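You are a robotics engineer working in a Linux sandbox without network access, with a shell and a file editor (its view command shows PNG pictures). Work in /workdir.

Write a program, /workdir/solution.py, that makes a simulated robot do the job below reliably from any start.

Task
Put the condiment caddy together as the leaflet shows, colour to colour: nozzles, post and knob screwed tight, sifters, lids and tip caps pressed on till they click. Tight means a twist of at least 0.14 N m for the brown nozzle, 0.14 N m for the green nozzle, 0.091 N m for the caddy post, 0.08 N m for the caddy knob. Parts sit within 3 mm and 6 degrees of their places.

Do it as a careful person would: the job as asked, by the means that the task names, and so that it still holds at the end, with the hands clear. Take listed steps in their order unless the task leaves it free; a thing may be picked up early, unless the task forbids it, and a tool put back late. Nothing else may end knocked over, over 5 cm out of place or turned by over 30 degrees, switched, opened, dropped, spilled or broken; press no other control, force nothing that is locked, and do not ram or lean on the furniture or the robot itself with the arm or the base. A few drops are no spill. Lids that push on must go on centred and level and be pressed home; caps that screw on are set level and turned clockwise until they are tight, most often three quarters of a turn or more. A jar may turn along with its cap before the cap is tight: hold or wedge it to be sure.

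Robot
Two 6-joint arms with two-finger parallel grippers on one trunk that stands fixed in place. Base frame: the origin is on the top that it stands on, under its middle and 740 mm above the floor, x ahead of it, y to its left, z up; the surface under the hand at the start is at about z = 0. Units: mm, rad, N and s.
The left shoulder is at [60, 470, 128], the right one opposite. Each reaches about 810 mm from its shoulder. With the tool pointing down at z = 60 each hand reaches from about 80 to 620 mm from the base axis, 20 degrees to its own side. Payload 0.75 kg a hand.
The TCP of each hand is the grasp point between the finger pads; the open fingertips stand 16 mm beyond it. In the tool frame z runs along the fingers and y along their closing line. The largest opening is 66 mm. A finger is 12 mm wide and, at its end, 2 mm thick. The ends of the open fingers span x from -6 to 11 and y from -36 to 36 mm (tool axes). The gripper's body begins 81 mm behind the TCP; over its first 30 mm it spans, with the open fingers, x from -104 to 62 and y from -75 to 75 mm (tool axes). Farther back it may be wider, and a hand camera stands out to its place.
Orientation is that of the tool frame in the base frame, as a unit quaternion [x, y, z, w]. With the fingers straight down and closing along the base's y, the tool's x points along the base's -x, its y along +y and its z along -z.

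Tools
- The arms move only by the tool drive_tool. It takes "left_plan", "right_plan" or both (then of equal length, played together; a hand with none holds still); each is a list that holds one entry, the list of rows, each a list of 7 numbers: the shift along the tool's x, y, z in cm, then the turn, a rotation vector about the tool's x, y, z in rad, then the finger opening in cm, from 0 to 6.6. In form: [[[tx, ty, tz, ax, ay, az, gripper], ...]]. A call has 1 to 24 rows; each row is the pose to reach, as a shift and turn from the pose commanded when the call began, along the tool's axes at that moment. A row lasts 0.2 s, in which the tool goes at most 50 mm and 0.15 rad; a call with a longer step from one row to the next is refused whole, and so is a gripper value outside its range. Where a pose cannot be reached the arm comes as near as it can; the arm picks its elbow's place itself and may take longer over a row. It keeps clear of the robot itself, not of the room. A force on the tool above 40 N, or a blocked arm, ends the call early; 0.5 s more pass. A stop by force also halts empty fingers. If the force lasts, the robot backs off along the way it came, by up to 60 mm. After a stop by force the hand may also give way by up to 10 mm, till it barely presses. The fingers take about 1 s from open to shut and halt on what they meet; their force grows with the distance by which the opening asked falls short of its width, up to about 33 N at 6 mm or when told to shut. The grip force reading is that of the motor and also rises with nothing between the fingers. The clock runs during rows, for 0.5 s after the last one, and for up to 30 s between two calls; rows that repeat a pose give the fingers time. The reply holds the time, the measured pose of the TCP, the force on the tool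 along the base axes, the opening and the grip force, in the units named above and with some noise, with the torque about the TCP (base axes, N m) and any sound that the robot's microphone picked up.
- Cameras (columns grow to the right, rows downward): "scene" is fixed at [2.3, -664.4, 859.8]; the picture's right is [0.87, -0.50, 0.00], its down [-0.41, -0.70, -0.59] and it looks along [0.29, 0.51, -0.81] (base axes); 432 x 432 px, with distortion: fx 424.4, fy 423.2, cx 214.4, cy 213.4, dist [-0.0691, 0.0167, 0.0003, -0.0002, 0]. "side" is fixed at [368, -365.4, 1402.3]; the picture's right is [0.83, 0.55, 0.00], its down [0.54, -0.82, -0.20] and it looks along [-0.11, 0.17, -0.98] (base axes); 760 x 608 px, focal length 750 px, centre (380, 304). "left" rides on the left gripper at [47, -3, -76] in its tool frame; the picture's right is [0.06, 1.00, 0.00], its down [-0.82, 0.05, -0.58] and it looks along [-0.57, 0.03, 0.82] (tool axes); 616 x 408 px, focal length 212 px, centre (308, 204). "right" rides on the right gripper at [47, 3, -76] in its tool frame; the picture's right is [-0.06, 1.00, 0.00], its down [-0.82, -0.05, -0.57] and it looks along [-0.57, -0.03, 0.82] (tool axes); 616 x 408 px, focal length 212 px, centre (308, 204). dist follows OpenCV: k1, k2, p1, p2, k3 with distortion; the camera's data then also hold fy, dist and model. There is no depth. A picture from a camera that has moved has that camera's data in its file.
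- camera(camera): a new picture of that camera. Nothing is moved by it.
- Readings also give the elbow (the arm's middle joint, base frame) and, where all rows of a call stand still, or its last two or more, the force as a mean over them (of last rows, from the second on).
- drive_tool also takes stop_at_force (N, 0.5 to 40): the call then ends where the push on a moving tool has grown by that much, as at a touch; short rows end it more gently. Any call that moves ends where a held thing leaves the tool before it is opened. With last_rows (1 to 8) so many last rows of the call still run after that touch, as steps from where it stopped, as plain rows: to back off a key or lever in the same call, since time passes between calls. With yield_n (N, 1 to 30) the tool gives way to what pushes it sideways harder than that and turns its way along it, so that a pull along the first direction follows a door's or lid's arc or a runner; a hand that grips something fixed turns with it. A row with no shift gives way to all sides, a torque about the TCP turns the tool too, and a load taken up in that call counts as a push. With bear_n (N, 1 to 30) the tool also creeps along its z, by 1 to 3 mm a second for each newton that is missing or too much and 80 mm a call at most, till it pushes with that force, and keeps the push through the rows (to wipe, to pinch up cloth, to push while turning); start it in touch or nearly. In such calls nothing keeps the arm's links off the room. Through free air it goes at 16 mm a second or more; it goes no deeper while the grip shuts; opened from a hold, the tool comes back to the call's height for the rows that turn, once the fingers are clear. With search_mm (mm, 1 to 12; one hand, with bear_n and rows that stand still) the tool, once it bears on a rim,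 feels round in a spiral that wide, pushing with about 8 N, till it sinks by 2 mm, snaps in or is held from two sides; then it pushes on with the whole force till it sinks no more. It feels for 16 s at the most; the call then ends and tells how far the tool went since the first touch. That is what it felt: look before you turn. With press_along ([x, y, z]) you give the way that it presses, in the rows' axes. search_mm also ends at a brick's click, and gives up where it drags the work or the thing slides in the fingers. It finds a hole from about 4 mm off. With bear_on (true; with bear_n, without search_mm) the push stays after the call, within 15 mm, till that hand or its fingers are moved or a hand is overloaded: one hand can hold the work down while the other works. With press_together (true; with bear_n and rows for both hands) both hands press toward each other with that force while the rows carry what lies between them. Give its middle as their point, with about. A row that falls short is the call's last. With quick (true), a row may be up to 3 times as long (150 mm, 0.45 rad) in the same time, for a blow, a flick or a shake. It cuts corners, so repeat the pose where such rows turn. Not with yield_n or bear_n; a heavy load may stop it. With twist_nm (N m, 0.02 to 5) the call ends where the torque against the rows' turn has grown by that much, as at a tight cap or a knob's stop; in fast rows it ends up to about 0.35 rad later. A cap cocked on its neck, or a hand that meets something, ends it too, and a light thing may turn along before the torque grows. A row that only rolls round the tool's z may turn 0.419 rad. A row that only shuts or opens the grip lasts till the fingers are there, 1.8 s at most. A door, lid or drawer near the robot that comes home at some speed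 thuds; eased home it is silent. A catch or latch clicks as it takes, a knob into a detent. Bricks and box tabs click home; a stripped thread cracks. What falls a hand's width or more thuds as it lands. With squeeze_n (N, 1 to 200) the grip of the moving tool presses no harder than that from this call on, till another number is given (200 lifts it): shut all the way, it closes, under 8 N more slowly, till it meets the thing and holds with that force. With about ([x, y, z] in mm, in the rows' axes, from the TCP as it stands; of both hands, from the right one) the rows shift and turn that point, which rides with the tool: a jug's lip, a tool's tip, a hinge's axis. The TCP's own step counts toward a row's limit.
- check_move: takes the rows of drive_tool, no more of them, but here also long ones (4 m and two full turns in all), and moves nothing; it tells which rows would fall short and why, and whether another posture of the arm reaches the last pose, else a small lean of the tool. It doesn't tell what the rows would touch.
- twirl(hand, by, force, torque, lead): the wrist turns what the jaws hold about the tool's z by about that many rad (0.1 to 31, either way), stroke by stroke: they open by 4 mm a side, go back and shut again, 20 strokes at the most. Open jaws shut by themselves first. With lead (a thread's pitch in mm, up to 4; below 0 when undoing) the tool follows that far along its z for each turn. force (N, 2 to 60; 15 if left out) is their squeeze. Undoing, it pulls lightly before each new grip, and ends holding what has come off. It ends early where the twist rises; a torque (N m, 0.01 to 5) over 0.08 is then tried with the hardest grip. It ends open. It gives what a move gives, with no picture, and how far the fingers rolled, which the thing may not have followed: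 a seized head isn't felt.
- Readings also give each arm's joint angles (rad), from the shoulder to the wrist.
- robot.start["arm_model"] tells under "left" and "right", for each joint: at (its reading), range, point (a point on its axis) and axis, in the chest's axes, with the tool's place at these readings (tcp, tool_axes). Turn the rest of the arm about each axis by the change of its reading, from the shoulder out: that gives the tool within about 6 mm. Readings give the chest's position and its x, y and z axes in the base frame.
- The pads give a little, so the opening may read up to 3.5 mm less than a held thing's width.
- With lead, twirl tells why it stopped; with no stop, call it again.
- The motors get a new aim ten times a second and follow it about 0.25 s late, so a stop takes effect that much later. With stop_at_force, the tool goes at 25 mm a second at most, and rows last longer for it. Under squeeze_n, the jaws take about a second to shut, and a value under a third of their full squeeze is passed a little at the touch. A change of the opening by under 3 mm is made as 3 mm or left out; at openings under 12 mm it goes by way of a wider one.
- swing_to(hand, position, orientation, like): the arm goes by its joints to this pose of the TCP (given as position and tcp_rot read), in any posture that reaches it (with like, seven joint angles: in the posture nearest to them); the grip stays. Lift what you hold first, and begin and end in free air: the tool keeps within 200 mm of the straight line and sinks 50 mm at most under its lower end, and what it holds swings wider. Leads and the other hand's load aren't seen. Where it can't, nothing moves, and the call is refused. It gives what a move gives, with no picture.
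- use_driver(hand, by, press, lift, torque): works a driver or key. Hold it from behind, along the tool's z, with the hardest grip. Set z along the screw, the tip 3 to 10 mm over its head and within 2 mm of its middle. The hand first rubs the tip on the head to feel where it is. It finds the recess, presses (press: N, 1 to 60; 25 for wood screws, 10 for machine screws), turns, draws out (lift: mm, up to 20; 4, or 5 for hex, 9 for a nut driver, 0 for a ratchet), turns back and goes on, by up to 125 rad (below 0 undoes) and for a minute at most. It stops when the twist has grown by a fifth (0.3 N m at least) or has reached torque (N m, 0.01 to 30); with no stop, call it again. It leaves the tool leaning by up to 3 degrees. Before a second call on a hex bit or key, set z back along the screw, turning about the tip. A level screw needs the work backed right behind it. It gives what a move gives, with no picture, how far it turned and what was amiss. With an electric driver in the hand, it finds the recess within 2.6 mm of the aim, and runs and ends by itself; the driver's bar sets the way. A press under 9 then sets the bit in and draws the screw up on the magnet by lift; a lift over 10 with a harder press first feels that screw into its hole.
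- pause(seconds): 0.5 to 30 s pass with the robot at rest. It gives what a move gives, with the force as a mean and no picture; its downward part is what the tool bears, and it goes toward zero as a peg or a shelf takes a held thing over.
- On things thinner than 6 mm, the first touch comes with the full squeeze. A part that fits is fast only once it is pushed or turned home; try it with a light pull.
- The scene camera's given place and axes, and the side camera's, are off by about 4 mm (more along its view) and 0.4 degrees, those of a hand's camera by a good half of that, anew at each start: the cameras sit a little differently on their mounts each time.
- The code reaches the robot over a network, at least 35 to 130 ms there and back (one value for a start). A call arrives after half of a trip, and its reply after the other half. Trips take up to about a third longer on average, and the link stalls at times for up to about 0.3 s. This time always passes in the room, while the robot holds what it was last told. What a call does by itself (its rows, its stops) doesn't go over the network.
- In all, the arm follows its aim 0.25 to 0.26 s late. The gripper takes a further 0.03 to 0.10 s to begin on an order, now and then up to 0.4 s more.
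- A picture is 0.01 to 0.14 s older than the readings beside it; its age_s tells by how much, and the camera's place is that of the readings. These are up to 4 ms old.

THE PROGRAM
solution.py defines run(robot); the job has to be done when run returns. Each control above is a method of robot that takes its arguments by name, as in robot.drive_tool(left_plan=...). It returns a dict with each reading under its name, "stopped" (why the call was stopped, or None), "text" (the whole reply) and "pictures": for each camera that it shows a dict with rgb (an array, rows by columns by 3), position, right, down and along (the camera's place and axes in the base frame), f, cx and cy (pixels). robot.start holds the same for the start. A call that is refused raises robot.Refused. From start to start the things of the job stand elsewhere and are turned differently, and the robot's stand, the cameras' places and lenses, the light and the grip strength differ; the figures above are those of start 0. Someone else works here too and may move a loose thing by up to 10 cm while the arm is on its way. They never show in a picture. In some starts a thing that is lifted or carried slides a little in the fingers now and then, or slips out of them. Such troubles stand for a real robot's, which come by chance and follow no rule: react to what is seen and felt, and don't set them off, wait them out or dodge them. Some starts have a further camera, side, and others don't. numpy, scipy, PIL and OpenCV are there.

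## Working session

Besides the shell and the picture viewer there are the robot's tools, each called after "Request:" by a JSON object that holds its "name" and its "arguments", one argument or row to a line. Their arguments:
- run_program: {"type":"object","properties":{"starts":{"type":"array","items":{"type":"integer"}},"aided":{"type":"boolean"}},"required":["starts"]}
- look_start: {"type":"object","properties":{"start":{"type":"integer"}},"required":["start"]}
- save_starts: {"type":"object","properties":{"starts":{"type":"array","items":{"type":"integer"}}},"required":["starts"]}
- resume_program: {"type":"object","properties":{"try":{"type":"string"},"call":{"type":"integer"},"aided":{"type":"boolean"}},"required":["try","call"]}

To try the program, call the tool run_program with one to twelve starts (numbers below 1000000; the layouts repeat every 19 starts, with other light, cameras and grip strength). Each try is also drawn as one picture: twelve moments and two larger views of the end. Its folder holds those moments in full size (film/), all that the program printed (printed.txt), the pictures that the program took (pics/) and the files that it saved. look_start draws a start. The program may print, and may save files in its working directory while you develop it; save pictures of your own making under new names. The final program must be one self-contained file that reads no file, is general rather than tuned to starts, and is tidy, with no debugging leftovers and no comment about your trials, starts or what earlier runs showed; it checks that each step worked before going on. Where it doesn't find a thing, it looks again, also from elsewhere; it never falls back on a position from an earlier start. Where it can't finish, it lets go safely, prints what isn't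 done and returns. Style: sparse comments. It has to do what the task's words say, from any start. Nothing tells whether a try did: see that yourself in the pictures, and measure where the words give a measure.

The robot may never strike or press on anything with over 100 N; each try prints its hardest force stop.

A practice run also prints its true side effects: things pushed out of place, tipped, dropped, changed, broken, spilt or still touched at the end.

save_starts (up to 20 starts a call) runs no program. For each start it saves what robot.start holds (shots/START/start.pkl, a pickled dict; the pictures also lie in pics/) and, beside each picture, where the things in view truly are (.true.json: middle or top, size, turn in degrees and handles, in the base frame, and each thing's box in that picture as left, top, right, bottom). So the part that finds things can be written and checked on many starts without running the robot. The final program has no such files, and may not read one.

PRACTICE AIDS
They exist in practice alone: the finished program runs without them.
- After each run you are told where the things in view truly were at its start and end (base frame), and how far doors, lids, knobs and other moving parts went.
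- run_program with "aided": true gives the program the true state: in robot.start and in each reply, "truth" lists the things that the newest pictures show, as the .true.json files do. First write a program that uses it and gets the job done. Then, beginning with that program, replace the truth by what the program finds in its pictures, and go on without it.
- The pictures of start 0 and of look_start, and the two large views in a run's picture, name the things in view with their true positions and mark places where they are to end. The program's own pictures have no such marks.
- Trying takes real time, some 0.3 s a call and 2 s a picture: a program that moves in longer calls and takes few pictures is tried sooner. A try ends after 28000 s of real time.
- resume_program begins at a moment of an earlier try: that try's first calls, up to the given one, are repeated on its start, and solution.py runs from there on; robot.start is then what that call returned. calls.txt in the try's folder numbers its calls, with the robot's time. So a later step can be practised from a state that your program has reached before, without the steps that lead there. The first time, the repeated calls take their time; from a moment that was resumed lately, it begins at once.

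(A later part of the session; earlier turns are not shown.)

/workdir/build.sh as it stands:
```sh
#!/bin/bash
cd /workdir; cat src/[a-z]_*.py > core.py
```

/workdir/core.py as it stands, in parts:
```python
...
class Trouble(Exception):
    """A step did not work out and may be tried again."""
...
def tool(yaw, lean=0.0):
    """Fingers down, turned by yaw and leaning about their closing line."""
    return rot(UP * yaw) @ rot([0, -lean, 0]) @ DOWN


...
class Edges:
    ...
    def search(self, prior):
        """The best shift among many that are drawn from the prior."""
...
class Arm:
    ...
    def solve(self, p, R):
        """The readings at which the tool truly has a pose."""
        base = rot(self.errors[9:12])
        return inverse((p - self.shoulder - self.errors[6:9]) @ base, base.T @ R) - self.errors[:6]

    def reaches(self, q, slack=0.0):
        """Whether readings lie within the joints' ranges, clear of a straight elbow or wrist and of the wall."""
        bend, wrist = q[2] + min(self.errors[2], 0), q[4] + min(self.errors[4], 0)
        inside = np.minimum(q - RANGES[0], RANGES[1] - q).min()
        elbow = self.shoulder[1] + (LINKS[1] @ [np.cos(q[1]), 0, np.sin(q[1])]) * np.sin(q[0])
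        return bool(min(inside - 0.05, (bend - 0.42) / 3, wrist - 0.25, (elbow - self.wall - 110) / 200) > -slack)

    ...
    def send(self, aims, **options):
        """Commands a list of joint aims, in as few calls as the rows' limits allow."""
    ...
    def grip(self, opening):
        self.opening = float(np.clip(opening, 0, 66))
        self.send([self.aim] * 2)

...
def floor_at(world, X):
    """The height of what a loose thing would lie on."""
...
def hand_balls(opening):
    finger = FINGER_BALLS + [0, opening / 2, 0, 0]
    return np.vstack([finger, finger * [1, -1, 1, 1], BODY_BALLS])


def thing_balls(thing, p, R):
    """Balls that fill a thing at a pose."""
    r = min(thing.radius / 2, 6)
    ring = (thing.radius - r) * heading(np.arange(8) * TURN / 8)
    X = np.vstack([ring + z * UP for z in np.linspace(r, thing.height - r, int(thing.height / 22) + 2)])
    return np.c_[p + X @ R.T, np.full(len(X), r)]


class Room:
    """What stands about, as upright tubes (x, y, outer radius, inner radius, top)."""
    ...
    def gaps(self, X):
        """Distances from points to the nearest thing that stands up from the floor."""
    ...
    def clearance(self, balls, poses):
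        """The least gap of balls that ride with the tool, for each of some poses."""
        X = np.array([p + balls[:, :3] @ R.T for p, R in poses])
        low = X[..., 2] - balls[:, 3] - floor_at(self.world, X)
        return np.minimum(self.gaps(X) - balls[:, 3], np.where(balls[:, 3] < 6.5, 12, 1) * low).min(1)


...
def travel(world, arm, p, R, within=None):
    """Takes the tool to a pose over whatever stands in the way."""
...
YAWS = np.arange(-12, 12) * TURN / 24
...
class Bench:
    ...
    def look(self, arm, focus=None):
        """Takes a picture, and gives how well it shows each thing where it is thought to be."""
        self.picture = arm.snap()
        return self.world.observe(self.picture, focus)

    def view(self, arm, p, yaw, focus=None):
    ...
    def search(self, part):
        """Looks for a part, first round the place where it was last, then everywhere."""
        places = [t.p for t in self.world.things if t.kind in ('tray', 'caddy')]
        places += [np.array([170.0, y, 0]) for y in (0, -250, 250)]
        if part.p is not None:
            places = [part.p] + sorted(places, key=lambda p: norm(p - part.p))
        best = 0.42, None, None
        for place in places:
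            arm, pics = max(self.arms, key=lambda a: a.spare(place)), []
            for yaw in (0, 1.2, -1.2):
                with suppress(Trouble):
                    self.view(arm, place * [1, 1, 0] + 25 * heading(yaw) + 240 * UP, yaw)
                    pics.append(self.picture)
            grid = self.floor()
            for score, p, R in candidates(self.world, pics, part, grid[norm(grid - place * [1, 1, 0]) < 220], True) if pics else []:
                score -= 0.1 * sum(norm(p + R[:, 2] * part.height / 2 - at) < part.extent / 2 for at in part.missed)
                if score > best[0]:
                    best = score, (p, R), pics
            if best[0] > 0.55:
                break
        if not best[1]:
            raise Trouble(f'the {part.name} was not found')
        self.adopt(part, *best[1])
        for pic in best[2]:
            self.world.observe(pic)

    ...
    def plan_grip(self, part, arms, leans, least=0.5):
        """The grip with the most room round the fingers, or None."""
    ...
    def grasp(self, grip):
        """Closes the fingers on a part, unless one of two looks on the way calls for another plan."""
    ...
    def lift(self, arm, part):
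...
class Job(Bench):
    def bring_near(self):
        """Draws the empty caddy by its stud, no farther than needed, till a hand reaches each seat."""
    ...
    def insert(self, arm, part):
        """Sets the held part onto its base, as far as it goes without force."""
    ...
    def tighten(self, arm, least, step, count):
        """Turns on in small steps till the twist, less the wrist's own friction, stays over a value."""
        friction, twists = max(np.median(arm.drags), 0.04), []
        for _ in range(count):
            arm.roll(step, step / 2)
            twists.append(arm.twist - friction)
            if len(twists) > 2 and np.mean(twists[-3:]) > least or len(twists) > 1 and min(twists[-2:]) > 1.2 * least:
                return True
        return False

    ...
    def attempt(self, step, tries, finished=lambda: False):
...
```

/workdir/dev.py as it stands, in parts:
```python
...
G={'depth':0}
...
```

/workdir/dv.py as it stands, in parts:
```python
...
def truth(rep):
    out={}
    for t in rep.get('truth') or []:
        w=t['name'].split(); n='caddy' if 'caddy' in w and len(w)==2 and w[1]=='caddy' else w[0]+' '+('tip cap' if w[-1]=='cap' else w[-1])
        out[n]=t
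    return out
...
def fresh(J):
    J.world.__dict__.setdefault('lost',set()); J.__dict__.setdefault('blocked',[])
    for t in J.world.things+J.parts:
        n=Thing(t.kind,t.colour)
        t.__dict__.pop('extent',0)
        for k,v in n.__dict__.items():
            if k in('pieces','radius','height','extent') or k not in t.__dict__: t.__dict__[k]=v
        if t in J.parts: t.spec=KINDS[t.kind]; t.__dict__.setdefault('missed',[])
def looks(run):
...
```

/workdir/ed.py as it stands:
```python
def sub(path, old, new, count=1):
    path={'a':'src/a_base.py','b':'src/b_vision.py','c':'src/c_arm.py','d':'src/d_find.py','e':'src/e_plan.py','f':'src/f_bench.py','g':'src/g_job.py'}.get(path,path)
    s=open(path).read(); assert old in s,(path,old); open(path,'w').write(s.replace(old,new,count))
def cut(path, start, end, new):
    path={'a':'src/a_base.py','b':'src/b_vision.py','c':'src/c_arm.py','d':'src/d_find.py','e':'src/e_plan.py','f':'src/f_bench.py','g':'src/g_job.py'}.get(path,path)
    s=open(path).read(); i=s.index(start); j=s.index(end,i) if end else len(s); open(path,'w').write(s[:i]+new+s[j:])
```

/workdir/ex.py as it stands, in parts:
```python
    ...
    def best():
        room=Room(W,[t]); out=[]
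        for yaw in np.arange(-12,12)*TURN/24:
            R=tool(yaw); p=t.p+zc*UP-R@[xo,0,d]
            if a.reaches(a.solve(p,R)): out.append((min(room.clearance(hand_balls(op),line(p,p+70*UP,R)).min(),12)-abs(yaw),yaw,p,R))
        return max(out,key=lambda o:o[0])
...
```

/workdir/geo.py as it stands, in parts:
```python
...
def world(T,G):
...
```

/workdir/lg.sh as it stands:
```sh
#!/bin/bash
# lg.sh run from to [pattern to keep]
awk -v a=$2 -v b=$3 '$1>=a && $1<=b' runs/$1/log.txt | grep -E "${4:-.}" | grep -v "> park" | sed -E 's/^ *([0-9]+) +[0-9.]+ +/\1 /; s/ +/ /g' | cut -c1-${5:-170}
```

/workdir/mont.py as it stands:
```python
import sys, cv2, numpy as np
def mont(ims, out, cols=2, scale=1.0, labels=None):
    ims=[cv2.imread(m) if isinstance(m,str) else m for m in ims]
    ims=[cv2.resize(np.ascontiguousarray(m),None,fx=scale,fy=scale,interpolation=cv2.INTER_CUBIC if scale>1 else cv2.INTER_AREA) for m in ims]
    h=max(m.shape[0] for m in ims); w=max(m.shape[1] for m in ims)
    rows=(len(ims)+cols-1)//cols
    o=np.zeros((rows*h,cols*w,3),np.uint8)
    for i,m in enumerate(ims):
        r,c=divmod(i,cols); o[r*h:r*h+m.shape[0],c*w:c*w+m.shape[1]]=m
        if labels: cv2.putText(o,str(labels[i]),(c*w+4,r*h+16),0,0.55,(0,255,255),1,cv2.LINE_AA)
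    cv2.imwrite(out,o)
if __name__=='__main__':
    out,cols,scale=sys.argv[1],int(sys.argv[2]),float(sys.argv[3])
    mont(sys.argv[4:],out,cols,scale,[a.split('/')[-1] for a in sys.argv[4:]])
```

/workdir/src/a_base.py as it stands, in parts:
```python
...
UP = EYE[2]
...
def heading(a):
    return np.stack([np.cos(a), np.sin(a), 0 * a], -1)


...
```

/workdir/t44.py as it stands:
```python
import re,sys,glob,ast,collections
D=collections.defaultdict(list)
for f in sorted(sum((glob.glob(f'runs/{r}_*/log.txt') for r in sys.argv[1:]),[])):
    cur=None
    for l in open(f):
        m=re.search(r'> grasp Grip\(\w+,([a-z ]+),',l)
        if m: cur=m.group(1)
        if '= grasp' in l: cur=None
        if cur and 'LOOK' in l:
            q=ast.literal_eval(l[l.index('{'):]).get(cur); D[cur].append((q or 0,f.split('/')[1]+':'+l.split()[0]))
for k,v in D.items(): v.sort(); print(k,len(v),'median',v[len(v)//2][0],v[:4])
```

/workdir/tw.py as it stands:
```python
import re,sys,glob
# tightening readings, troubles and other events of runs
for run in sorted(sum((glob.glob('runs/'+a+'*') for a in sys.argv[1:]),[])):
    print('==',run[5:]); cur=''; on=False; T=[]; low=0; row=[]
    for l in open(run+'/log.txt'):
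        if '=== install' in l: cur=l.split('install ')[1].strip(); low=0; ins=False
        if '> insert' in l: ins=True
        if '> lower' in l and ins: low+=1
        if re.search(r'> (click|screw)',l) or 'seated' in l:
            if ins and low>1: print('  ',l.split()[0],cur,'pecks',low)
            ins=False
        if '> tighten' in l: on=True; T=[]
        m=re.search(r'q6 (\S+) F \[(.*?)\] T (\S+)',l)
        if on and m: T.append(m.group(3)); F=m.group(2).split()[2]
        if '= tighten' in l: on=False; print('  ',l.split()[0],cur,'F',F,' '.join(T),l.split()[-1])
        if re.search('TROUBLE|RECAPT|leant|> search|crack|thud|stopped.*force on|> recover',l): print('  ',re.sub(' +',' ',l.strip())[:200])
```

```bash
cd /workdir && export OMP_NUM_THREADS=1 && python3 t44.py 031 030 024 | grep post; python3 tw.py 031 | cut -c1-220; ./lg.sh 031_start49 509 560 '.' 170 | grep -v "LOOK" | head -70
```

```text
post 33 median 0.77 [(0.37, '030_start13:54'), (0.62, '031_start24:885'), (0.62, '031_start54:808'), (0.64, '031_start54:806')]
== 031_start24
   90 yellow shaker pecks 2
   125 red shaker pecks 3
   160 grey shaker pecks 3
   188 blue shaker pecks 2
   253 red sifter pecks 2
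   386 469.6 RECAPTURED red lid 0.7959905562129508 [229.4 -23.8 77.6] -> [230.3 -21.5 77.8]
   415 506.7 RECAPTURED grey lid 0.714018987366144 [176.2 9.5 77.8] -> [179.6 8.7 78.3]
   474 green cruet pecks 2
   506 brown cruet pecks 2
   591 green nozzle F 29.5 0.23 0.28 0.29 True
   596 730.5 > search brown nozzle
   636 809.3 TROUBLE the brown nozzle was not found
   636 809.3 > recover
   639 814.0 > search brown nozzle
   679 893.3 TROUBLE the brown nozzle was not found
   679 893.3 > recover
   682 897.9 > search brown nozzle
   722 977.1 TROUBLE the brown nozzle was not found
   722 977.1 > recover
   725 981.8 > search brown nozzle
   765 1060.8 TROUBLE the brown nozzle was not found
   765 1060.8 > recover
   768 1065.4 > search brown nozzle
   808 1144.5 TROUBLE the brown nozzle was not found
   808 1144.5 > recover
   871 green tip cap pecks 3
   972 post F 9.8 0.17 0.22 0.23 True
   1070 knob F 10.4 0.2 0.21 True
== 031_start49
   85 yellow shaker pecks 2
   113 red shaker pecks 2
   147 grey shaker pecks 2
   177 blue shaker pecks 2
   214 282.6 > search red sifter
   256 red sifter pecks 2
   390 493.0 RECAPTURED yellow lid 0.8064365781811154 [340. 126.9 77.6] -> [342. 127. 78.]
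   465 582.5 RECAPTURED blue sifter 0.7047556578783226 [292.4 94.7 74.3] -> [293.9 94.5 74.3]
   480 599.2 RECAPTURED blue lid 0.7989790790016468 [293.8 92.4 77.6] -> [293. 94.7 77.9]
   509 green cruet pecks 2
   522 652.0 TROUBLE the right arm was stopped: stopped in row 5 (right hand): the held thing left the tool; the commanded pose is now the measured one
   522 652.0 > recover
   525 656.1 > search brown cruet
   591 brown cruet pecks 2
   677 green nozzle F 29.5 0.2 0.28 0.27 True
   717 brown nozzle pecks 2
   761 968.8 l 3 [400.7 46.5 146.4] tilt [-0.2 0.1] q6 -2.19 F [ 3.6 -3.9 37.6] T 0.02 w 10.2 stops so far: 1, the hardest at 40 N stopped in row 3 (left hand): the force on the tool passed its limit at 
   768 brown nozzle F 2.5 0.02 0.08 0.08 0.07 0.05 0.05 0.04 False
   776 brown nozzle F 35.7 0.22 0.34 0.27 True
   786 1002.0 RECAPTURED caddy 0.6008370214867593 [346.2 68.3 -0. ] -> [344.5 69.5 -0.1]
   818 1059.0 TROUBLE the left arm was stopped: stopped in row 5 (left hand): the held thing left the tool; the commanded pose is now the measured one
   818 1059.0 > recover
   821 1063.4 > search green tip cap
   1067 post F 11.5 0.21 0.2 True
   1167 knob F 13.2 0.21 0.32 True
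== 031_start54
   74 yellow shaker pecks 2
   100 red shaker pecks 2
   129 grey shaker pecks 2
   155 blue shaker pecks 2
   340 411.8 RECAPTURED yellow lid 0.8157333832672952 [294.3 119.9 77.4] -> [296.5 120.3 77.9]
   431 blue lid pecks 2
   467 green cruet pecks 2
   514 brown cruet pecks 2
   596 green nozzle F 26.6 0.17 0.26 0.29 True
   648 790.1 RECAPTURED brown nozzle 0.7184042514346115 [362.7 39.6 114.5] -> [361. 39.5 114.7]
   664 brown nozzle F 26.7 0.27 0.28 True
   897 post F 9. 0.22 0.16 0.19 True
   1000 knob F 10.1 0.26 0.31 True
== 031_start74
   87 yellow shaker pecks 2
   118 red shaker pecks 2
   149 grey shaker pecks 2
   178 blue shaker pecks 2
   490 green cruet pecks 2
   522 brown cruet pecks 2
   577 green nozzle pecks 2
   618 green nozzle F 27.7 0.27 0.3 True
   690 823.9 RECAPTURED brown nozzle 0.740722346065575 [363.9 -21.9 114.5] -> [363.5 -23.9 114.8]
   708 brown nozzle F 27. 0.2 0.25 0.25 True
   897 post F 10.9 0.21 0.22 True
   934 knob pecks 2
   1018 knob F 4. 0.44 0.63 True
509 > in_place left green cruet 
509 = in_place True
509 green cruet seated; calls 480-509 t 634 off [ 0.1 -0.8 0. ]
509 === install brown cruet
509 > good_grip brown cruet
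509 > grasp Grip(right,brown cruet,yaw 0.00,lean 0.00,open 55)
510 l 11 [319.2 439.3 247.1] tilt [-0. -0.1] q6 -0.17 F [ 2.8 -0.7 0.6] T 0.04 w 50.7 
511 r 8 [ 423.8 -247.3 171.2] tilt [-0. -0.3] q6 0.54 F [-2.6 -3.1 -0.9] T 0.01 w 55.2 
513 r 1 [ 423.8 -245.8 134.3] tilt [ 0. -0.2] q6 0.54 F [0. 1.4 1.3] T 0.03 w 55.2 
515 r 8 [ 426.3 -246.5 73.4] tilt [-0. -0.2] q6 0.55 F [0.5 0. 2.4] T 0.0 w 55.2 
516 r 1 [ 425.4 -246.1 73.5] tilt [0.1 0.1] q6 0.54 F [ 3.5 2.4 -0.2] T -0.01 w 55.2 
517 r 1 [ 425. -246.3 73.7] tilt [-0. 0.1] q6 0.54 F [ 3.2 1.1 -0.8] T 0.06 w 55.2 
518 r 1 [ 424.5 -246. 73.8] tilt [-0.1 0.1] q6 0.54 F [ 2.4 2.3 -0.2] T 0.07 w 55.2 
519 r 2 [ 423.6 -246. 73.9] tilt [-0.2 0. ] q6 0.54 F [ 2.2 0.8 -0. ] T 0.01 w 40.5 
519 = grasp True
519 > lift right brown cruet
520 r 4 [ 424. -243.9 96.6] tilt [-0.3 -0.1] q6 0.55 F [ 0. -0.9 -1.6] T 0.03 w 40.5 
521 in hand brown cruet 0.74 [ 1.7 -0. 69.8] -> [ 1.9 0. 69.5] axis [0.3 0. ] -> [0.4 0. ]
521 > set_down right
521 > good_grip brown cruet
521 = good_grip Grip(left,brown cruet,yaw 0.00,lean 0.00,open 55)
522 r 20 [ 339.1 -219.9 123.6] tilt [-0. 0.] q6 0.26 F [-1.2 -1.2 -0.6] T -0.03 w 0.0 stopped in row 5 (right hand): the held thing left the tool; the commanded pose is n
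522 TROUBLE the right arm was stopped: stopped in row 5 (right hand): the held thing left the tool; the commanded pose is now the measured one
522 > recover
523 r 2 [ 339.2 -219.8 123.7] tilt [-0. 0.] q6 0.26 F [-0.7 -1.1 -0.4] T -0.01 w 0.0 
523 > put_away right
524 r 2 [ 340.3 -219.6 123.6] tilt [0.3 0.1] q6 0.26 F [ 0. -0. 0.] T -0.01 w 9.9 
525 r 6 [ 340.6 -219. 183.4] tilt [0.4 0.1] q6 0.26 F [ 0.4 0.2 -3. ] T 0.01 w 9.9 
525 === install brown cruet
525 > search brown cruet
526 r 5 [ 363.7 -220.5 238.4] tilt [-0.2 -0.1] q6 0.68 F [-4. -2. -2.4] T 0.06 w 9.9 
528 r 11 [ 346.8 -198.3 238.5] tilt [-0.2 -0.2] q6 -0.45 F [-2.2 -2.2 -2.1] T -0.05 w 9.9 
530 r 21 [ 345.8 -243.9 241.6] tilt [0.3 0.1] q6 1.86 F [3.7 2.9 1.4] T 0.0 w 9.9 
531 > adopt brown cruet [ 378. -232. 4.] ..
531 > good_grip brown cruet
531 > grasp Grip(right,brown cruet,yaw 0.00,lean 0.00,open 55)
532 r 11 [ 380.4 -233. 170.7] tilt [-0.2 -0.1] q6 0.63 F [-0.3 0.9 1.7] T -0.01 w 55.5 
534 r 1 [ 380.9 -232. 135.6] tilt [-0.1 -0.2] q6 0.63 F [-0.1 0.5 1.3] T -0.04 w 55.5 
536 r 8 [ 380.3 -230.2 74.1] tilt [-0.1 -0.2] q6 0.63 F [0. 0.8 1.3] T 0.01 w 55.5 
537 r 1 [ 380.3 -230.4 74.6] tilt [ 0.2 -0. ] q6 0.63 F [ 3.6 2.6 -0.9] T 0.0 w 55.5 
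538 r 1 [ 380.7 -230.8 74.9] tilt [0.1 0.2] q6 0.63 F [ 1.9 2. -0.2] T -0.02 w 55.5 
539 r 2 [ 380.8 -230.8 74.8] tilt [0.2 0.3] q6 0.63 F [2.4 2.3 0.1] T 0.0 w 40.5 
539 = grasp True
539 > lift right brown cruet
540 r 4 [ 381.9 -230.7 97.7] tilt [0.3 0.1] q6 0.62 F [-0.1 -0.6 -2. ] T -0.02 w 40.5 
541 in hand brown cruet 0.75 [ 3.1 -0. 70.6] -> [ 2.7 -0.1 70.5] axis [-0.2 0. ] -> [0.1 0.1]
541 > set_down right
541 > good_grip brown cruet
541 = good_grip Grip(left,brown cruet,yaw 0.00,lean 0.00,open 55)
542 r 21 [163.1 28.4 93.2] tilt [-0.2 0.4] q6 1.35 F [-0.1 0.4 1.9] T 0.0 w 40.5 
544 r 2 [166.8 28.3 74.1] tilt [-0.2 0. ] q6 1.35 F [-0.7 -0.5 0.6] T -0.01 w 40.5 
545 r 1 [167.3 29.1 74.3] tilt [-0.2 -0.1] q6 1.35 F [-0.6 -5.1 -1.8] T 0.03 w 40.5 
546 r 1 [167.8 29.7 76.1] tilt [-0.2 -0.1] q6 1.35 F [-0.2 0.4 -2.3] T -0.05 w 40.5 
546 > lower right ..
547 r 2 [167.3 28.2 74.6] tilt [-0.1 0. ] q6 1.35 F [ 1.3 4. -0.8] T -0.01 w 40.5 
548 r 2 [167.4 30. 71.4] tilt [-0.3 0.2] q6 1.35 F [-2.1 -5.5 -1.2] T -0.05 w 40.5 
549 r 2 [167.7 30.9 70.8] tilt [-0.3 0. ] q6 1.35 F [-2.8 -5.9 -0.7] T -0.04 w 40.5 
550 r 2 [167.6 30.5 70.7] tilt [-0.2 0.3] q6 1.35 F [0.8 5.6 0.2] T -0.02 w 40.5 
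551 r 3 [167.7 30.5 70.6] tilt [-0.2 0.3] q6 1.35 F [-0.4 -1.1 7.4] T -0.03 w 40.5 
551 = lower 0.10
552 r 2 [167. 30.1 70.9] tilt [-0.3 0.2] q6 1.35 F [-0.5 -1.5 -1.4] T 0.04 w 40.5 
553 r 2 [167.2 29.9 71. ] tilt [-0.3 0.2] q6 1.35 F [ 0.3 -0.1 -0.6] T 0.05 w 50.4 
553 > withdraw right brown cruet
553 > lower right [-3]
554 r 2 [166.8 30.5 68.6] tilt [-0.4 0.1] q6 1.35 F [0.1 0.2 0.9] T 0.0 w 50.4 
554 = lower -2.48
555 r 9 [166.8 29.9 161.1] tilt [-0.4 0.3] q6 1.35 F [-0.1 -0.9 -2.4] T -0.06 w 50.4 
556 > good_grip brown cruet
556 = good_grip Grip(left,brown cruet,yaw 0.00,lean 0.00,open 55)
556 > grasp Grip(left,brown cruet,yaw 0.00,lean 0.00,open 55)
```

View /workdir/runs/031_start49/film.png

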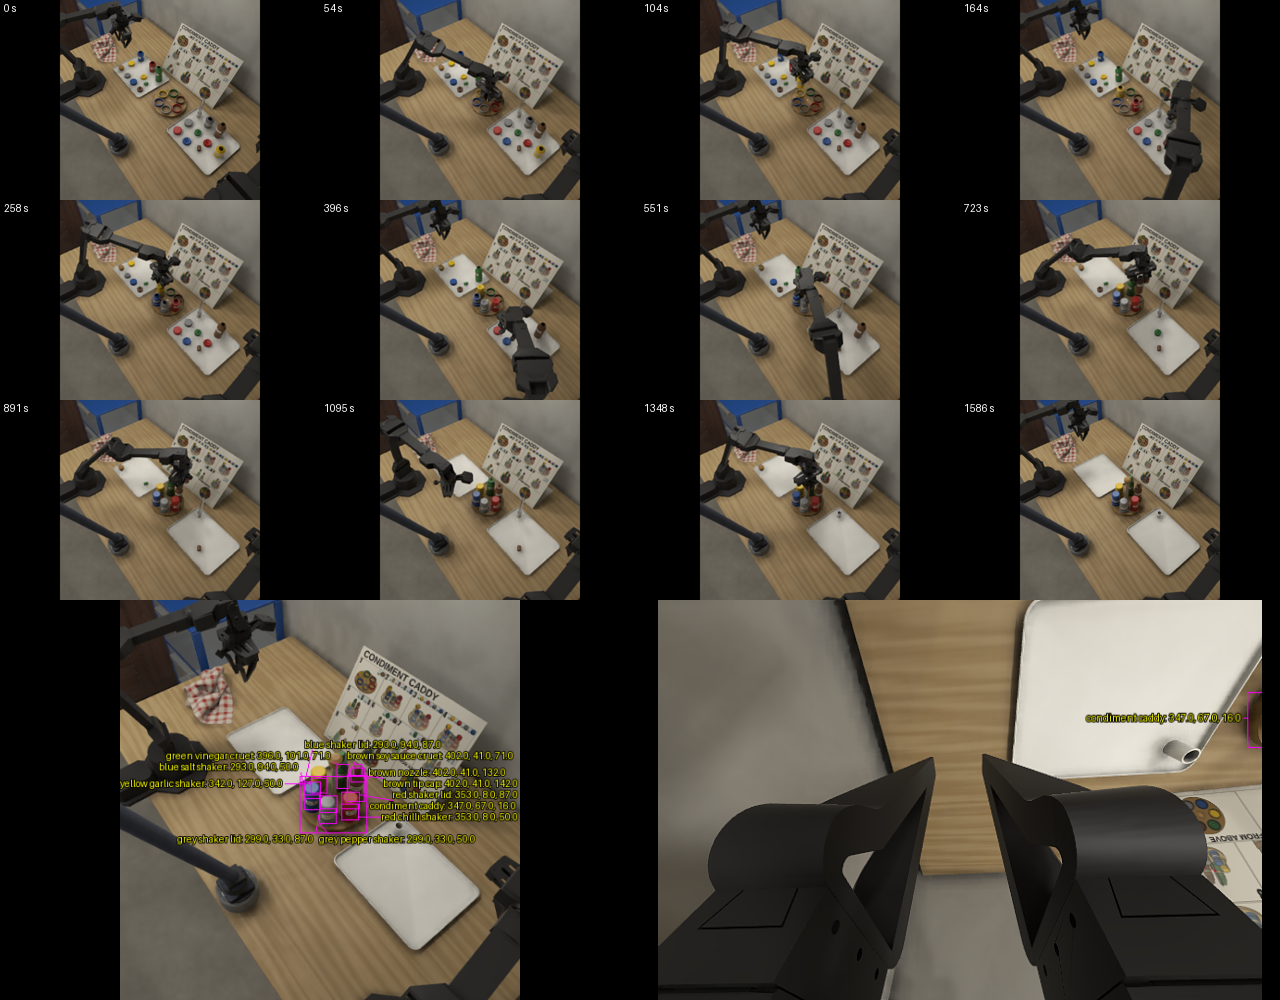

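```bash
cd /workdir && ls runs/031_start49/film | tail -3; python3 - <<'E'
import cv2,glob,numpy as np
from mont import mont
ims=[cv2.imread(sorted(glob.glob(f'runs/031_start{s}/film/*'))[-1]) for s in (24,49,54,74)]
print([i.shape for i in ims]); mont([i[110:290,140:350] for i in ims],'v/a.png',4,1.8)
E
./lg.sh 031_start74 985 1022 '.' 150 | grep -v "LOOK" | tail -42
```

```text
09_1095s.png
10_1348s.png
11_1586s.png
[(400, 640, 3), (400, 640, 3), (400, 640, 3), (400, 640, 3)]
986 l 1 [317.4 18.9 198.2] tilt [-0.1 -0. ] q6 -2.70 F [-1.7 2.4 -1.8] T -0.05 w 44.8 
987 l 1 [317.5 18.6 197.1] tilt [ 0. -0.2] q6 -2.69 F [ 4.1 -5.3 2.7] T 0.03 w 44.8 
988 l 1 [318.1 18.8 196.2] tilt [-0. 0.] q6 -2.69 F [-3.4 5.4 -1.3] T 0.02 w 44.8 
989 l 2 [318.8 19. 196. ] tilt [-0.2 0.1] q6 -2.69 F [-3.5 4.3 -0.4] T 0.1 w 34.4 
990 l 3 [318.7 18.9 195.9] tilt [-0.1 0. ] q6 -2.68 F [ 0.8 -2. 7.5] T 0.06 w 34.4 
991 l 16 [318.4 19.4 194.9] tilt [-0.2 0.2] q6 2.74 F [-2.6 1.2 0.7] T 0.07 w 34.4 {'twist_nm': 0.12}
991 > regrip left knob
992 l 2 [318.5 19.3 195. ] tilt [-0. -0.] q6 2.74 F [ 2.6 -6.3 5.1] T -0.02 w 34.4 
993 l 2 [317.7 20.1 195.1] tilt [-0.2 0.2] q6 2.74 F [ 0.9 -2.2 1.2] T 0.03 w 44.4 
994 l 14 [318.3 20.1 196.6] tilt [-0. 0.1] q6 -2.69 F [ 1.6 -1.6 0.5] T -0.04 w 44.4 
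996 l 1 [318.6 19.7 197. ] tilt [0.1 0.1] q6 -2.70 F [-1.9 4. -1. ] T -0.04 w 44.4 
997 l 1 [318.3 19.4 194.3] tilt [-0.2 0.4] q6 -2.69 F [-1.6 3.1 -0.7] T 0.04 w 44.4 
998 l 1 [318.1 19.9 195.9] tilt [-0.3 0.5] q6 -2.69 F [ 1.5 -2.6 0.8] T -0.02 w 44.4 
999 l 1 [318.8 19.3 196.5] tilt [-0. 0.2] q6 -2.69 F [ 2.3 -4.1 0.8] T 0.0 w 44.4 
1000 l 2 [318.3 19. 196.9] tilt [ 0.1 -0.1] q6 -2.69 F [ 2.8 -5.6 1.5] T -0.06 w 34.6 
1001 l 3 [318.3 19.2 196.8] tilt [0. 0.1] q6 -2.69 F [-1.6 3.3 0.2] T -0.04 w 34.6 
1002 l 3 [318.3 19.1 196.6] tilt [ 0.1 -0. ] q6 -2.69 F [ 1.3 -2.5 11.2] T -0.01 w 34.6 
1003 l 3 [318.3 19.2 196.7] tilt [ 0.2 -0.1] q6 -2.69 F [ 1.3 -2.2 6.8] T -0.02 w 34.6 
1004 l 13 [318.4 19.4 196. ] tilt [ 0.1 -0.1] q6 1.56 F [-0.2 2.1 1.7] T 0.05 w 34.6 {'twist_nm': 0.12}
1005 l 3 [318.3 19.4 196. ] tilt [ 0.1 -0. ] q6 1.57 F [-0. -0.8 4.8] T 0.07 w 34.6 
1006 l 20 [318.1 19.5 195.8] tilt [ 0.1 -0.1] q6 2.51 F [-0.2 1.2 -0.2] T -0.2 w 34.6 {'twist_nm': 0.08} stopped in row 18 (left hand): the torque gre
1006 > regrip left knob
1007 l 2 [318. 19.5 195.9] tilt [ 0.1 -0.1] q6 2.51 F [-0.6 1. -0.2] T -0.15 w 34.6 
1008 l 2 [318.7 18.5 195.8] tilt [ 0.3 -0.4] q6 2.51 F [ 1.3 -1.9 0.7] T -0.07 w 44.5 
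1009 l 14 [318.9 18.4 198.3] tilt [ 0.4 -0.5] q6 -2.70 F [ 0.5 -2.2 1.6] T -0.01 w 44.5 
1011 l 1 [317.5 19.5 193.3] tilt [-0.2 0.2] q6 -2.71 F [0.3 0. 0.7] T 0.01 w 44.5 
1012 l 1 [318.2 18.7 194.1] tilt [-0.1 0. ] q6 -2.71 F [-3.9 5.1 -2.4] T 0.02 w 44.5 
1013 l 1 [319. 17.6 197.8] tilt [ 0.4 -0.7] q6 -2.71 F [ 3. -4.2 0.7] T 0.01 w 44.5 
1014 l 1 [318. 19. 193.8] tilt [ 0. -0.1] q6 -2.70 F [0. 0.8 1.9] T 0.02 w 44.5 
1015 l 2 [318.1 19.5 192.1] tilt [-0.1 0.2] q6 -2.70 F [-1.1 2.8 0.6] T -0.09 w 33.6 
1016 l 3 [317.9 19.5 191.5] tilt [-0.2 0.3] q6 -2.70 F [ 1.7 -2.6 10. ] T -0.07 w 33.4 
1016 > tighten left 0.11 0.05 11
1017 l 2 [317.9 19.6 191.3] tilt [-0.2 0.3] q6 -2.67 F [-0.7 0.6 4.5] T 0.44 w 33.1 
1018 l 2 [318.2 19.5 190.7] tilt [-0.3 0.5] q6 -2.63 F [-2.4 2.1 4. ] T 0.63 w 32.9 
1018 = tighten True
1019 l 2 [318.2 19.5 190.8] tilt [-0.4 0.7] q6 -2.63 F [-3.5 5.2 -5.6] T -0.05 w 32.9 
1020 l 2 [318.2 19.4 190.9] tilt [-0.4 0.6] q6 -2.64 F [-1.3 2.5 -2.2] T -0.05 w 43.0 
1020 > withdraw left knob
1020 > lower left [-3]
1021 l 2 [318.2 19.6 191. ] tilt [-0.4 0.7] q6 -2.64 F [ 0.2 1.3 -1.4] T -0.03 w 43.0 
1021 = lower 0.12
1022 l 7 [313.4 27.8 252. ] tilt [-0.4 0.6] q6 -2.64 F [-3.3 5. -3.4] T -0.02 w 43.0 
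```

View /workdir/v/a.png

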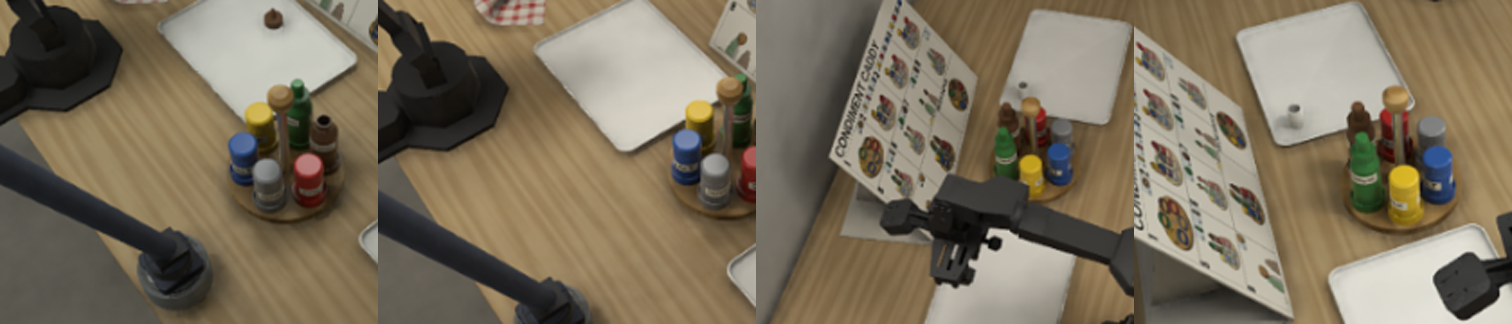

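```bash
cd /workdir && export OMP_NUM_THREADS=1 && python3 - <<'E'
from ed import *
sub('g',"""            if len(twists) > 2 and np.mean(twists[-3:]) > least or len(twists) > 1 and min(twists[-2:]) > 1.2 * least:
                return True
""","""            # The readings are noisy: the fewer of them agree, the higher they must be.
            if any(len(twists) >= n and f(twists[-n:]) > k * least for n, f, k in ((3, np.mean, 1), (2, min, 1.2), (1, min, 3))):
                return True
""")
sub('f',"""            for yaw in (0, 1.2, -1.2):
                with suppress(Trouble):
                    self.view(arm, place * [1, 1, 0] + 25 * heading(yaw) + 240 * UP, yaw)
""","""            for yaw in (0, 1.2, -1.2):
                with suppress(Trouble):
                    self.view(arm, place * [1, 1, 0] + 25 * heading(yaw) + aside + 240 * UP, yaw)
""")
sub('f',"""        best = 0.42, None, None
""","""        best = 0.42, None, None
        aside = 60 * heading(2.4 * len(part.missed)) * bool(part.missed)
""")
sub('f',"""        if not best[1]:
""","""        if not best[1]:
            part.missed.append(places[0] + 999 * UP)
""")
E
grep -n "missed" src/*.py
```

```text
src/f_bench.py:37:        self.turned, self.done, self.missed = 0.0, False, []
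src/f_bench.py:193:        aside = 60 * heading(2.4 * len(part.missed)) * bool(part.missed)
src/f_bench.py:202:                score -= 0.1 * sum(norm(p + R[:, 2] * part.height / 2 - at) < part.extent / 2 for at in part.missed)
src/f_bench.py:208:            part.missed.append(places[0] + 999 * UP)
src/f_bench.py:250:            part.missed.append(part.middle())
```

```bash
cd /workdir && export OMP_NUM_THREADS=1 && python3 - <<'E'
from ed import *
sub('f',"self.turned, self.done, self.missed = 0.0, False, []","self.turned, self.done, self.searches, self.missed = 0.0, False, 0, []")
sub('f',"""        aside = 60 * heading(2.4 * len(part.missed)) * bool(part.missed)
""","""        aside = 60 * heading(2.4 * part.searches) * (part.searches > 0)
        part.searches += 1
""")
sub('f',"            part.missed.append(places[0] + 999 * UP)\n","")
E
./build.sh; sed -i "s/t.__dict__.setdefault('missed',\[\])/t.__dict__.setdefault('missed',[]); t.__dict__.setdefault('searches',0)/" dv.py
cat > drop.py <<'E'
import sys,os; sys.path.insert(0,'/workdir')
import dev, numpy as np
from core import *
def show(name): print('   truth',name,[{k:v for k,v in t.items() if k in('centre','tilt','yaw','axis')} for k,t in dev.G['robot'].truth.items() if k==name])
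def drop(J,part,lean,h=6,spot=None,k=0):
    J.bring_near()
    for _ in range(3):
        if part not in J.world.things: J.search(part)
        g=J.plan_grip(part,J.arms,[0])
        if J.grasp(g): break
    arm=g.arm; J.lift(arm,part); room=Room(J.world); opts=[]
    spots=[spot] if spot is not None else [np.array([x,y*arm.sign,0.]) for x in (150,200,250,300,350) for y in (0,60,120,200,280)]
    for s in spots:
        s=s.copy(); s[2]=floor_at(J.world,s)
        for yaw in YAWS[::2]:
            for l in ({lean,-lean}):
                R=tool(yaw,l); b=thing_balls(part,R@part.p,R@part.R); mid=R@(part.p+part.R[:,2]*part.height/2)
                p=s-mid*[1,1,0]+(h-(b[:,2]-b[:,3]).min())*UP
                if all(arm.reaches(arm.solve(at,R),-.03) for at in (p,p+60*UP)):
                    gap=min(room.clearance(hand_balls(60),[(p,R)])[0]*3,room.gaps(s+5*UP)-part.height/2)
                    opts.append((gap,p,R))
    opts.sort(key=lambda o:-o[0])
    for gap,p,R in opts[k:k+8]:
        try: travel(J.world,arm,p,R); break
        except Trouble as e: print('   ',e)
    arm.grip(60); arm.send([arm.aim]*8); print('dropped',part.name,round(gap),arm.sounds[-1:]); J.look(arm); show(part.name)
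    raise Trouble('dropped')
def go(robot,PLAN):
    def exp(J):
        for name,*how in PLAN[os.getcwd().split('start')[-1]]:
            part=[t for t in J.parts if t.name==name][0]
            if how: J.attempt(partial(drop,J,part,*how),1)
            J.attempt(partial(J.install,part),3,lambda:part.done)
            if not part.done: print('FAILED',name)
            show(name)
        J.attempt(J.review,1)
    dev.go(robot,only=exp)
E
cat > solution.py <<'E'
import sys; sys.path.insert(0,'/workdir')
import drop
PLAN={'29':[('yellow shaker',.9),('red shaker',.9)],'31':[('green cruet',.8),('green nozzle',1.2)],'32':[('post',.6),('knob',1.2)],'33':[('brown cruet',.8),('brown nozzle',1.0)]}
def run(robot): drop.go(robot,PLAN)
E
```

```text
(no output)
```

Request:
{"name": "run_program", "arguments": {
  "starts": [29,31,32,33],
  "aided": true
}}

```text
start 29: the program ran to its end; ended at 299 s after 192 calls; force stops 0; side effects: none; picture: runs/032_start29/film.png
truly, at the start (base frame, mm): condiment caddy middle [292.0, 7.0, 16.0], turned -82.0 degrees; blue salt shaker middle [424.0, 390.0, 38.0], turned -102.0 degrees; grey pepper shaker middle [421.0, -217.0, 38.0], turned 0.0 degrees; brown soy sauce cruet middle [424.0, -300.0, 59.0], turned -114.0 degrees; red chilli shaker middle [396.0, 320.0, 38.0], turned -3.0 degrees; yellow garlic shaker middle [350.0, -370.0, 38.0], turned -78.0 degrees; green vinegar cruet middle [420.0, 185.0, 59.0], turned 136.0 degrees; blue sifter middle [276.0, -230.0, 11.0], turned 90.0 degrees; blue shaker lid middle [276.0, 250.0, 14.0], turned 90.0 degrees; grey sifter middle [276.0, 320.0, 11.0], turned 90.0 degrees; grey shaker lid middle [362.0, -151.0, 14.0], turned 24.0 degrees; brown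 nozzle middle [297.0, 167.0, 22.0], turned 103.0 degrees; brown tip cap middle [281.0, -284.0, 13.0], turned -82.0 degrees; red sifter middle [350.0, -300.0, 11.0], turned 90.0 degrees; red shaker lid middle [276.0, -160.0, 14.0], turned 90.0 degrees; yellow sifter middle [350.0, 250.0, 11.0], turned 90.0 degrees
truly, at the end (base frame, mm): condiment caddy middle [292.0, 7.0, 16.0], turned -82.0 degrees; blue salt shaker middle [424.0, 390.0, 38.0], turned -102.0 degrees; grey pepper shaker middle [421.0, -217.0, 38.0], turned 0.0 degrees; brown soy sauce cruet middle [424.0, -300.0, 59.0], turned -114.0 degrees; red chilli shaker middle [300.0, -53.0, 50.0], turned 56.0 degrees; yellow garlic shaker middle [284.0, 66.0, 50.0], turned -82.0 degrees; green vinegar cruet middle [420.0, 185.0, 59.0], turned 136.0 degrees; blue sifter middle [276.0, -230.0, 11.0], turned 90.0 degrees; blue shaker lid middle [276.0, 250.0, 14.0], turned 90.0 degrees; grey sifter middle [276.0, 320.0, 11.0], turned 90.0 degrees; grey shaker lid middle [362.0, -151.0, 14.0], turned 24.0 degrees; brown nozzle middle [297.0, 167.0, 22.0], turned 103.0 degrees; brown tip cap middle [281.0, -284.0, 13.0], turned -82.0 degrees; red sifter middle [350.0, -300.0, 11.0], turned 90.0 degrees; red shaker lid middle [276.0, -160.0, 14.0], turned 90.0 degrees; yellow sifter middle [350.0, 250.0, 11.0], turned 90.0 degrees
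missing after survey []
dropped yellow shaker 49 []
   truth yellow shaker [{'centre': [169.0, -117.0, 21.0], 'yaw': 91.0, 'tilt': 90}]
Setback: dropped.
yellow shaker seated; calls 38-94 t 154 off [-0.2 -0.5  0.1]
   truth yellow shaker [{'centre': [284.0, 66.0, 50.0], 'yaw': -82.0, 'tilt': 0}]
dropped red shaker 55 []
   truth red shaker [{'centre': [165.0, 127.0, 21.0], 'yaw': 92.0, 'tilt': 90}]
Setback: dropped.
red shaker seated; calls 110-189 t 292 off [ 0.6 -0.2  0.1]
   truth red shaker [{'centre': [300.0, -53.0, 50.0], 'yaw': 56.0, 'tilt': 0}]
cpu 23

start 31: the program ran to its end; ended at 221 s after 140 calls; force stops 0; side effects: none; picture: runs/032_start31/film.png
truly, at the start (base frame, mm): condiment caddy middle [341.0, -147.0, 16.0], turned -91.0 degrees; blue salt shaker middle [424.0, 240.0, 38.0], turned -102.0 degrees; grey pepper shaker middle [424.0, -380.0, 38.0], turned -78.0 degrees; brown soy sauce cruet middle [424.0, -450.0, 59.0], turned -114.0 degrees; red chilli shaker middle [386.0, 167.0, 38.0], turned -171.0 degrees; yellow garlic shaker middle [350.0, -520.0, 38.0], turned -78.0 degrees; green vinegar cruet middle [424.0, 100.0, 59.0], turned -66.0 degrees; blue sifter middle [279.0, -415.0, 11.0], turned -28.0 degrees; blue shaker lid middle [269.0, 83.0, 14.0], turned 179.0 degrees; grey sifter middle [295.0, 171.0, 11.0], turned -20.0 degrees; grey shaker lid middle [350.0, -310.0, 14.0], turned 90.0 degrees; brown nozzle middle [290.0, 28.0, 22.0], turned 104.0 degrees; brown tip cap middle [428.0, -279.0, 13.0], turned -178.0 degrees; red sifter middle [350.0, -450.0, 11.0], turned 90.0 degrees; red shaker lid middle [276.0, -310.0, 14.0], turned 90.0 degrees; yellow sifter middle [350.0, 100.0, 11.0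], turned 90.0 degrees
truly, at the end (base frame, mm): condiment caddy middle [341.0, -147.0, 16.0], turned -91.0 degrees; blue salt shaker middle [424.0, 240.0, 38.0], turned -102.0 degrees; grey pepper shaker middle [424.0, -380.0, 38.0], turned -78.0 degrees; brown soy sauce cruet middle [424.0, -450.0, 59.0], turned -114.0 degrees; red chilli shaker middle [386.0, 167.0, 38.0], turned -171.0 degrees; yellow garlic shaker middle [350.0, -520.0, 38.0], turned -78.0 degrees; green vinegar cruet middle [394.0, -117.0, 71.0], turned -30.0 degrees; blue sifter middle [279.0, -415.0, 11.0], turned -28.0 degrees; blue shaker lid middle [269.0, 83.0, 14.0], turned 179.0 degrees; grey sifter middle [295.0, 171.0, 11.0], turned -20.0 degrees; grey shaker lid middle [350.0, -310.0, 14.0], turned 90.0 degrees; brown nozzle middle [292.0, 53.0, 22.0], turned 103.0 degrees; brown tip cap middle [428.0, -279.0, 13.0], turned -178.0 degrees; red sifter middle [350.0, -450.0, 11.0], turned 90.0 degrees; red shaker lid middle [276.0, -310.0, 14.0], turned 90.0 degrees; yellow sifter middle [350.0, 100.0, 11.0], turned 90.0 degrees
missing after survey []
dropped green cruet 30 []
   truth green cruet [{'centre': [156.0, 270.0, 21.0], 'yaw': 89.0, 'tilt': 90}]
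Setback: dropped.
green cruet seated; calls 39-94 t 146 off [0.6 0.4 0. ]
   truth green cruet [{'centre': [394.0, -117.0, 71.0], 'yaw': -30.0, 'tilt': 0}]
dropped green nozzle -7 []
   truth green nozzle []
Setback: dropped.
Setback: no hand can get at the green nozzle.
Setback: no hand can get at the green nozzle.
Setback: no hand can get at the green nozzle.
FAILED green nozzle
   truth green nozzle []
cpu 24

start 32: the program ran to its end; ended at 2016 s after 686 calls; force stops 0; side effects: none; picture: runs/032_start32/film.png
truly, at the start (base frame, mm): condiment caddy middle [373.0, -148.0, 16.0], turned -90.0 degrees; blue salt shaker middle [424.0, 240.0, 38.0], turned -102.0 degrees; grey pepper shaker middle [424.0, -380.0, 38.0], turned -78.0 degrees; brown soy sauce cruet middle [431.0, -458.0, 59.0], turned 112.0 degrees; red chilli shaker middle [415.0, 169.0, 38.0], turned -113.0 degrees; yellow garlic shaker middle [350.0, -520.0, 38.0], turned -78.0 degrees; green vinegar cruet middle [424.0, 100.0, 59.0], turned -66.0 degrees; blue sifter middle [276.0, -380.0, 11.0], turned 90.0 degrees; blue shaker lid middle [291.0, 107.0, 14.0], turned 84.0 degrees; grey sifter middle [347.0, 20.0, 11.0], turned -89.0 degrees; grey shaker lid middle [350.0, -310.0, 14.0], turned 90.0 degrees; brown nozzle middle [322.0, 168.0, 22.0], turned 15.0 degrees; brown tip cap middle [255.0, -423.0, 13.0], turned -96.0 degrees; red sifter middle [350.0, -450.0, 11.0], turned 90.0 degrees; red shaker lid middle [276.0, -310.0, 14.0], turned 90.0 degrees; yellow sifter middle [350.0, 100.0, 11.0], turned 90.0 degrees
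truly, at the end (base frame, mm): condiment caddy middle [373.0, -148.0, 16.0], turned -90.0 degrees; blue salt shaker middle [424.0, 240.0, 38.0], turned -102.0 degrees; grey pepper shaker middle [424.0, -380.0, 38.0], turned -78.0 degrees; brown soy sauce cruet middle [431.0, -458.0, 59.0], turned 112.0 degrees; red chilli shaker middle [415.0, 169.0, 38.0], turned -113.0 degrees; yellow garlic shaker middle [350.0, -520.0, 38.0], turned -78.0 degrees; green vinegar cruet middle [424.0, 100.0, 59.0], turned -66.0 degrees; blue sifter middle [276.0, -380.0, 11.0], turned 90.0 degrees; blue shaker lid middle [291.0, 107.0, 14.0], turned 84.0 degrees; grey sifter middle [347.0, 20.0, 11.0], turned -89.0 degrees; grey shaker lid middle [350.0, -310.0, 14.0], turned 90.0 degrees; brown nozzle middle [324.0, 167.0, 22.0], turned 15.0 degrees; brown tip cap middle [255.0, -423.0, 14.0], turned 168.0 degrees; red sifter middle [350.0, -450.0, 11.0], turned 90.0 degrees; red shaker lid middle [276.0, -310.0, 14.0], turned 90.0 degrees; yellow sifter middle [350.0, 100.0, 11.0], turned 90.0 degrees
missing after survey []
dropped post 49 []
   truth post []
Setback: dropped.
Setback: the post could not be stood up within reach.
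Setback: the post was not found.
Setback: the post was not found.
FAILED post
   truth post []
dropped knob 5 []
   truth knob []
Setback: dropped.
Setback: the seat of the knob is out of reach.
Setback: the seat of the knob is out of reach.
Setback: the seat of the knob is out of reach.
FAILED knob
   truth knob []
cpu 874

start 33: the program ran to its end; ended at 622 s after 344 calls; force stops 0; side effects: none; picture: runs/032_start33/film.png
truly, at the start (base frame, mm): condiment caddy middle [290.0, 73.0, 16.0], turned -87.0 degrees; blue salt shaker middle [374.0, 440.0, 38.0], turned -102.0 degrees; grey pepper shaker middle [363.0, -176.0, 38.0], turned -128.0 degrees; brown soy sauce cruet middle [374.0, -250.0, 59.0], turned -114.0 degrees; red chilli shaker middle [300.0, 370.0, 38.0], turned -78.0 degrees; yellow garlic shaker middle [300.0, -320.0, 38.0], turned -78.0 degrees; green vinegar cruet middle [378.0, 346.0, 59.0], turned -154.0 degrees; blue sifter middle [226.0, -180.0, 11.0], turned 90.0 degrees; blue shaker lid middle [226.0, 300.0, 14.0], turned 90.0 degrees; grey sifter middle [226.0, 370.0, 11.0], turned 90.0 degrees; grey shaker lid middle [300.0, -110.0, 14.0], turned 90.0 degrees; brown nozzle middle [299.0, 274.0, 22.0], turned -15.0 degrees; brown tip cap middle [226.0, -250.0, 17.0], turned 90.0 degrees; red sifter middle [300.0, -250.0, 11.0], turned 90.0 degrees; red shaker lid middle [226.0, -110.0, 14.0], turned 90.0 degrees; yellow sifter middle [368.0, 229.0, 11.0], turned -101.0 degrees
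truly, at the end (base frame, mm): condiment caddy middle [290.0, 73.0, 16.0], turned -87.0 degrees; blue salt shaker middle [374.0, 441.0, 38.0], turned -102.0 degrees; grey pepper shaker middle [363.0, -174.0, 38.0], turned -129.0 degrees; brown soy sauce cruet middle [344.0, 45.0, 71.0], turned 0.0 degrees; red chilli shaker middle [300.0, 371.0, 38.0], turned -78.0 degrees; yellow garlic shaker middle [298.0, -317.0, 38.0], turned -79.0 degrees; green vinegar cruet middle [378.0, 347.0, 59.0], turned -154.0 degrees; blue sifter middle [226.0, -176.0, 11.0], turned 89.0 degrees; blue shaker lid middle [226.0, 301.0, 14.0], turned 90.0 degrees; grey sifter middle [226.0, 371.0, 11.0], turned 90.0 degrees; grey shaker lid middle [301.0, -107.0, 14.0], turned 89.0 degrees; brown nozzle middle [141.0, 145.0, 12.0], turned 162.0 degrees; brown tip cap middle [225.0, -246.0, 17.0], turned 89.0 degrees; red sifter middle [299.0, -247.0, 11.0], turned 89.0 degrees; red shaker lid middle [227.0, -106.0, 14.0], turned 89.0 degrees; yellow sifter middle [368.0, 230.0, 11.0], turned -101.0 degrees
missing after survey []
dropped brown cruet 8 []
   truth brown cruet [{'centre': [178.0, -43.0, 21.0], 'yaw': -1.0, 'tilt': 90}]
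Setback: dropped.
brown cruet seated; calls 38-123 t 191 off [ 0.5 -0.5  0. ]
   truth brown cruet [{'centre': [344.0, 45.0, 71.0], 'yaw': 0.0, 'tilt': 0}]
dropped brown nozzle 34 []
   truth brown nozzle [{'centre': [141.0, 145.0, 12.0], 'yaw': 162.0, 'tilt': 124}]
Setback: dropped.
Setback: the brown nozzle was not found.
Setback: the brown nozzle was not found.
Setback: the brown nozzle was not found.
FAILED brown nozzle
   truth brown nozzle [{'centre': [141.0, 145.0, 12.0], 'yaw': 162.0, 'tilt': 124}]
cpu 47
```

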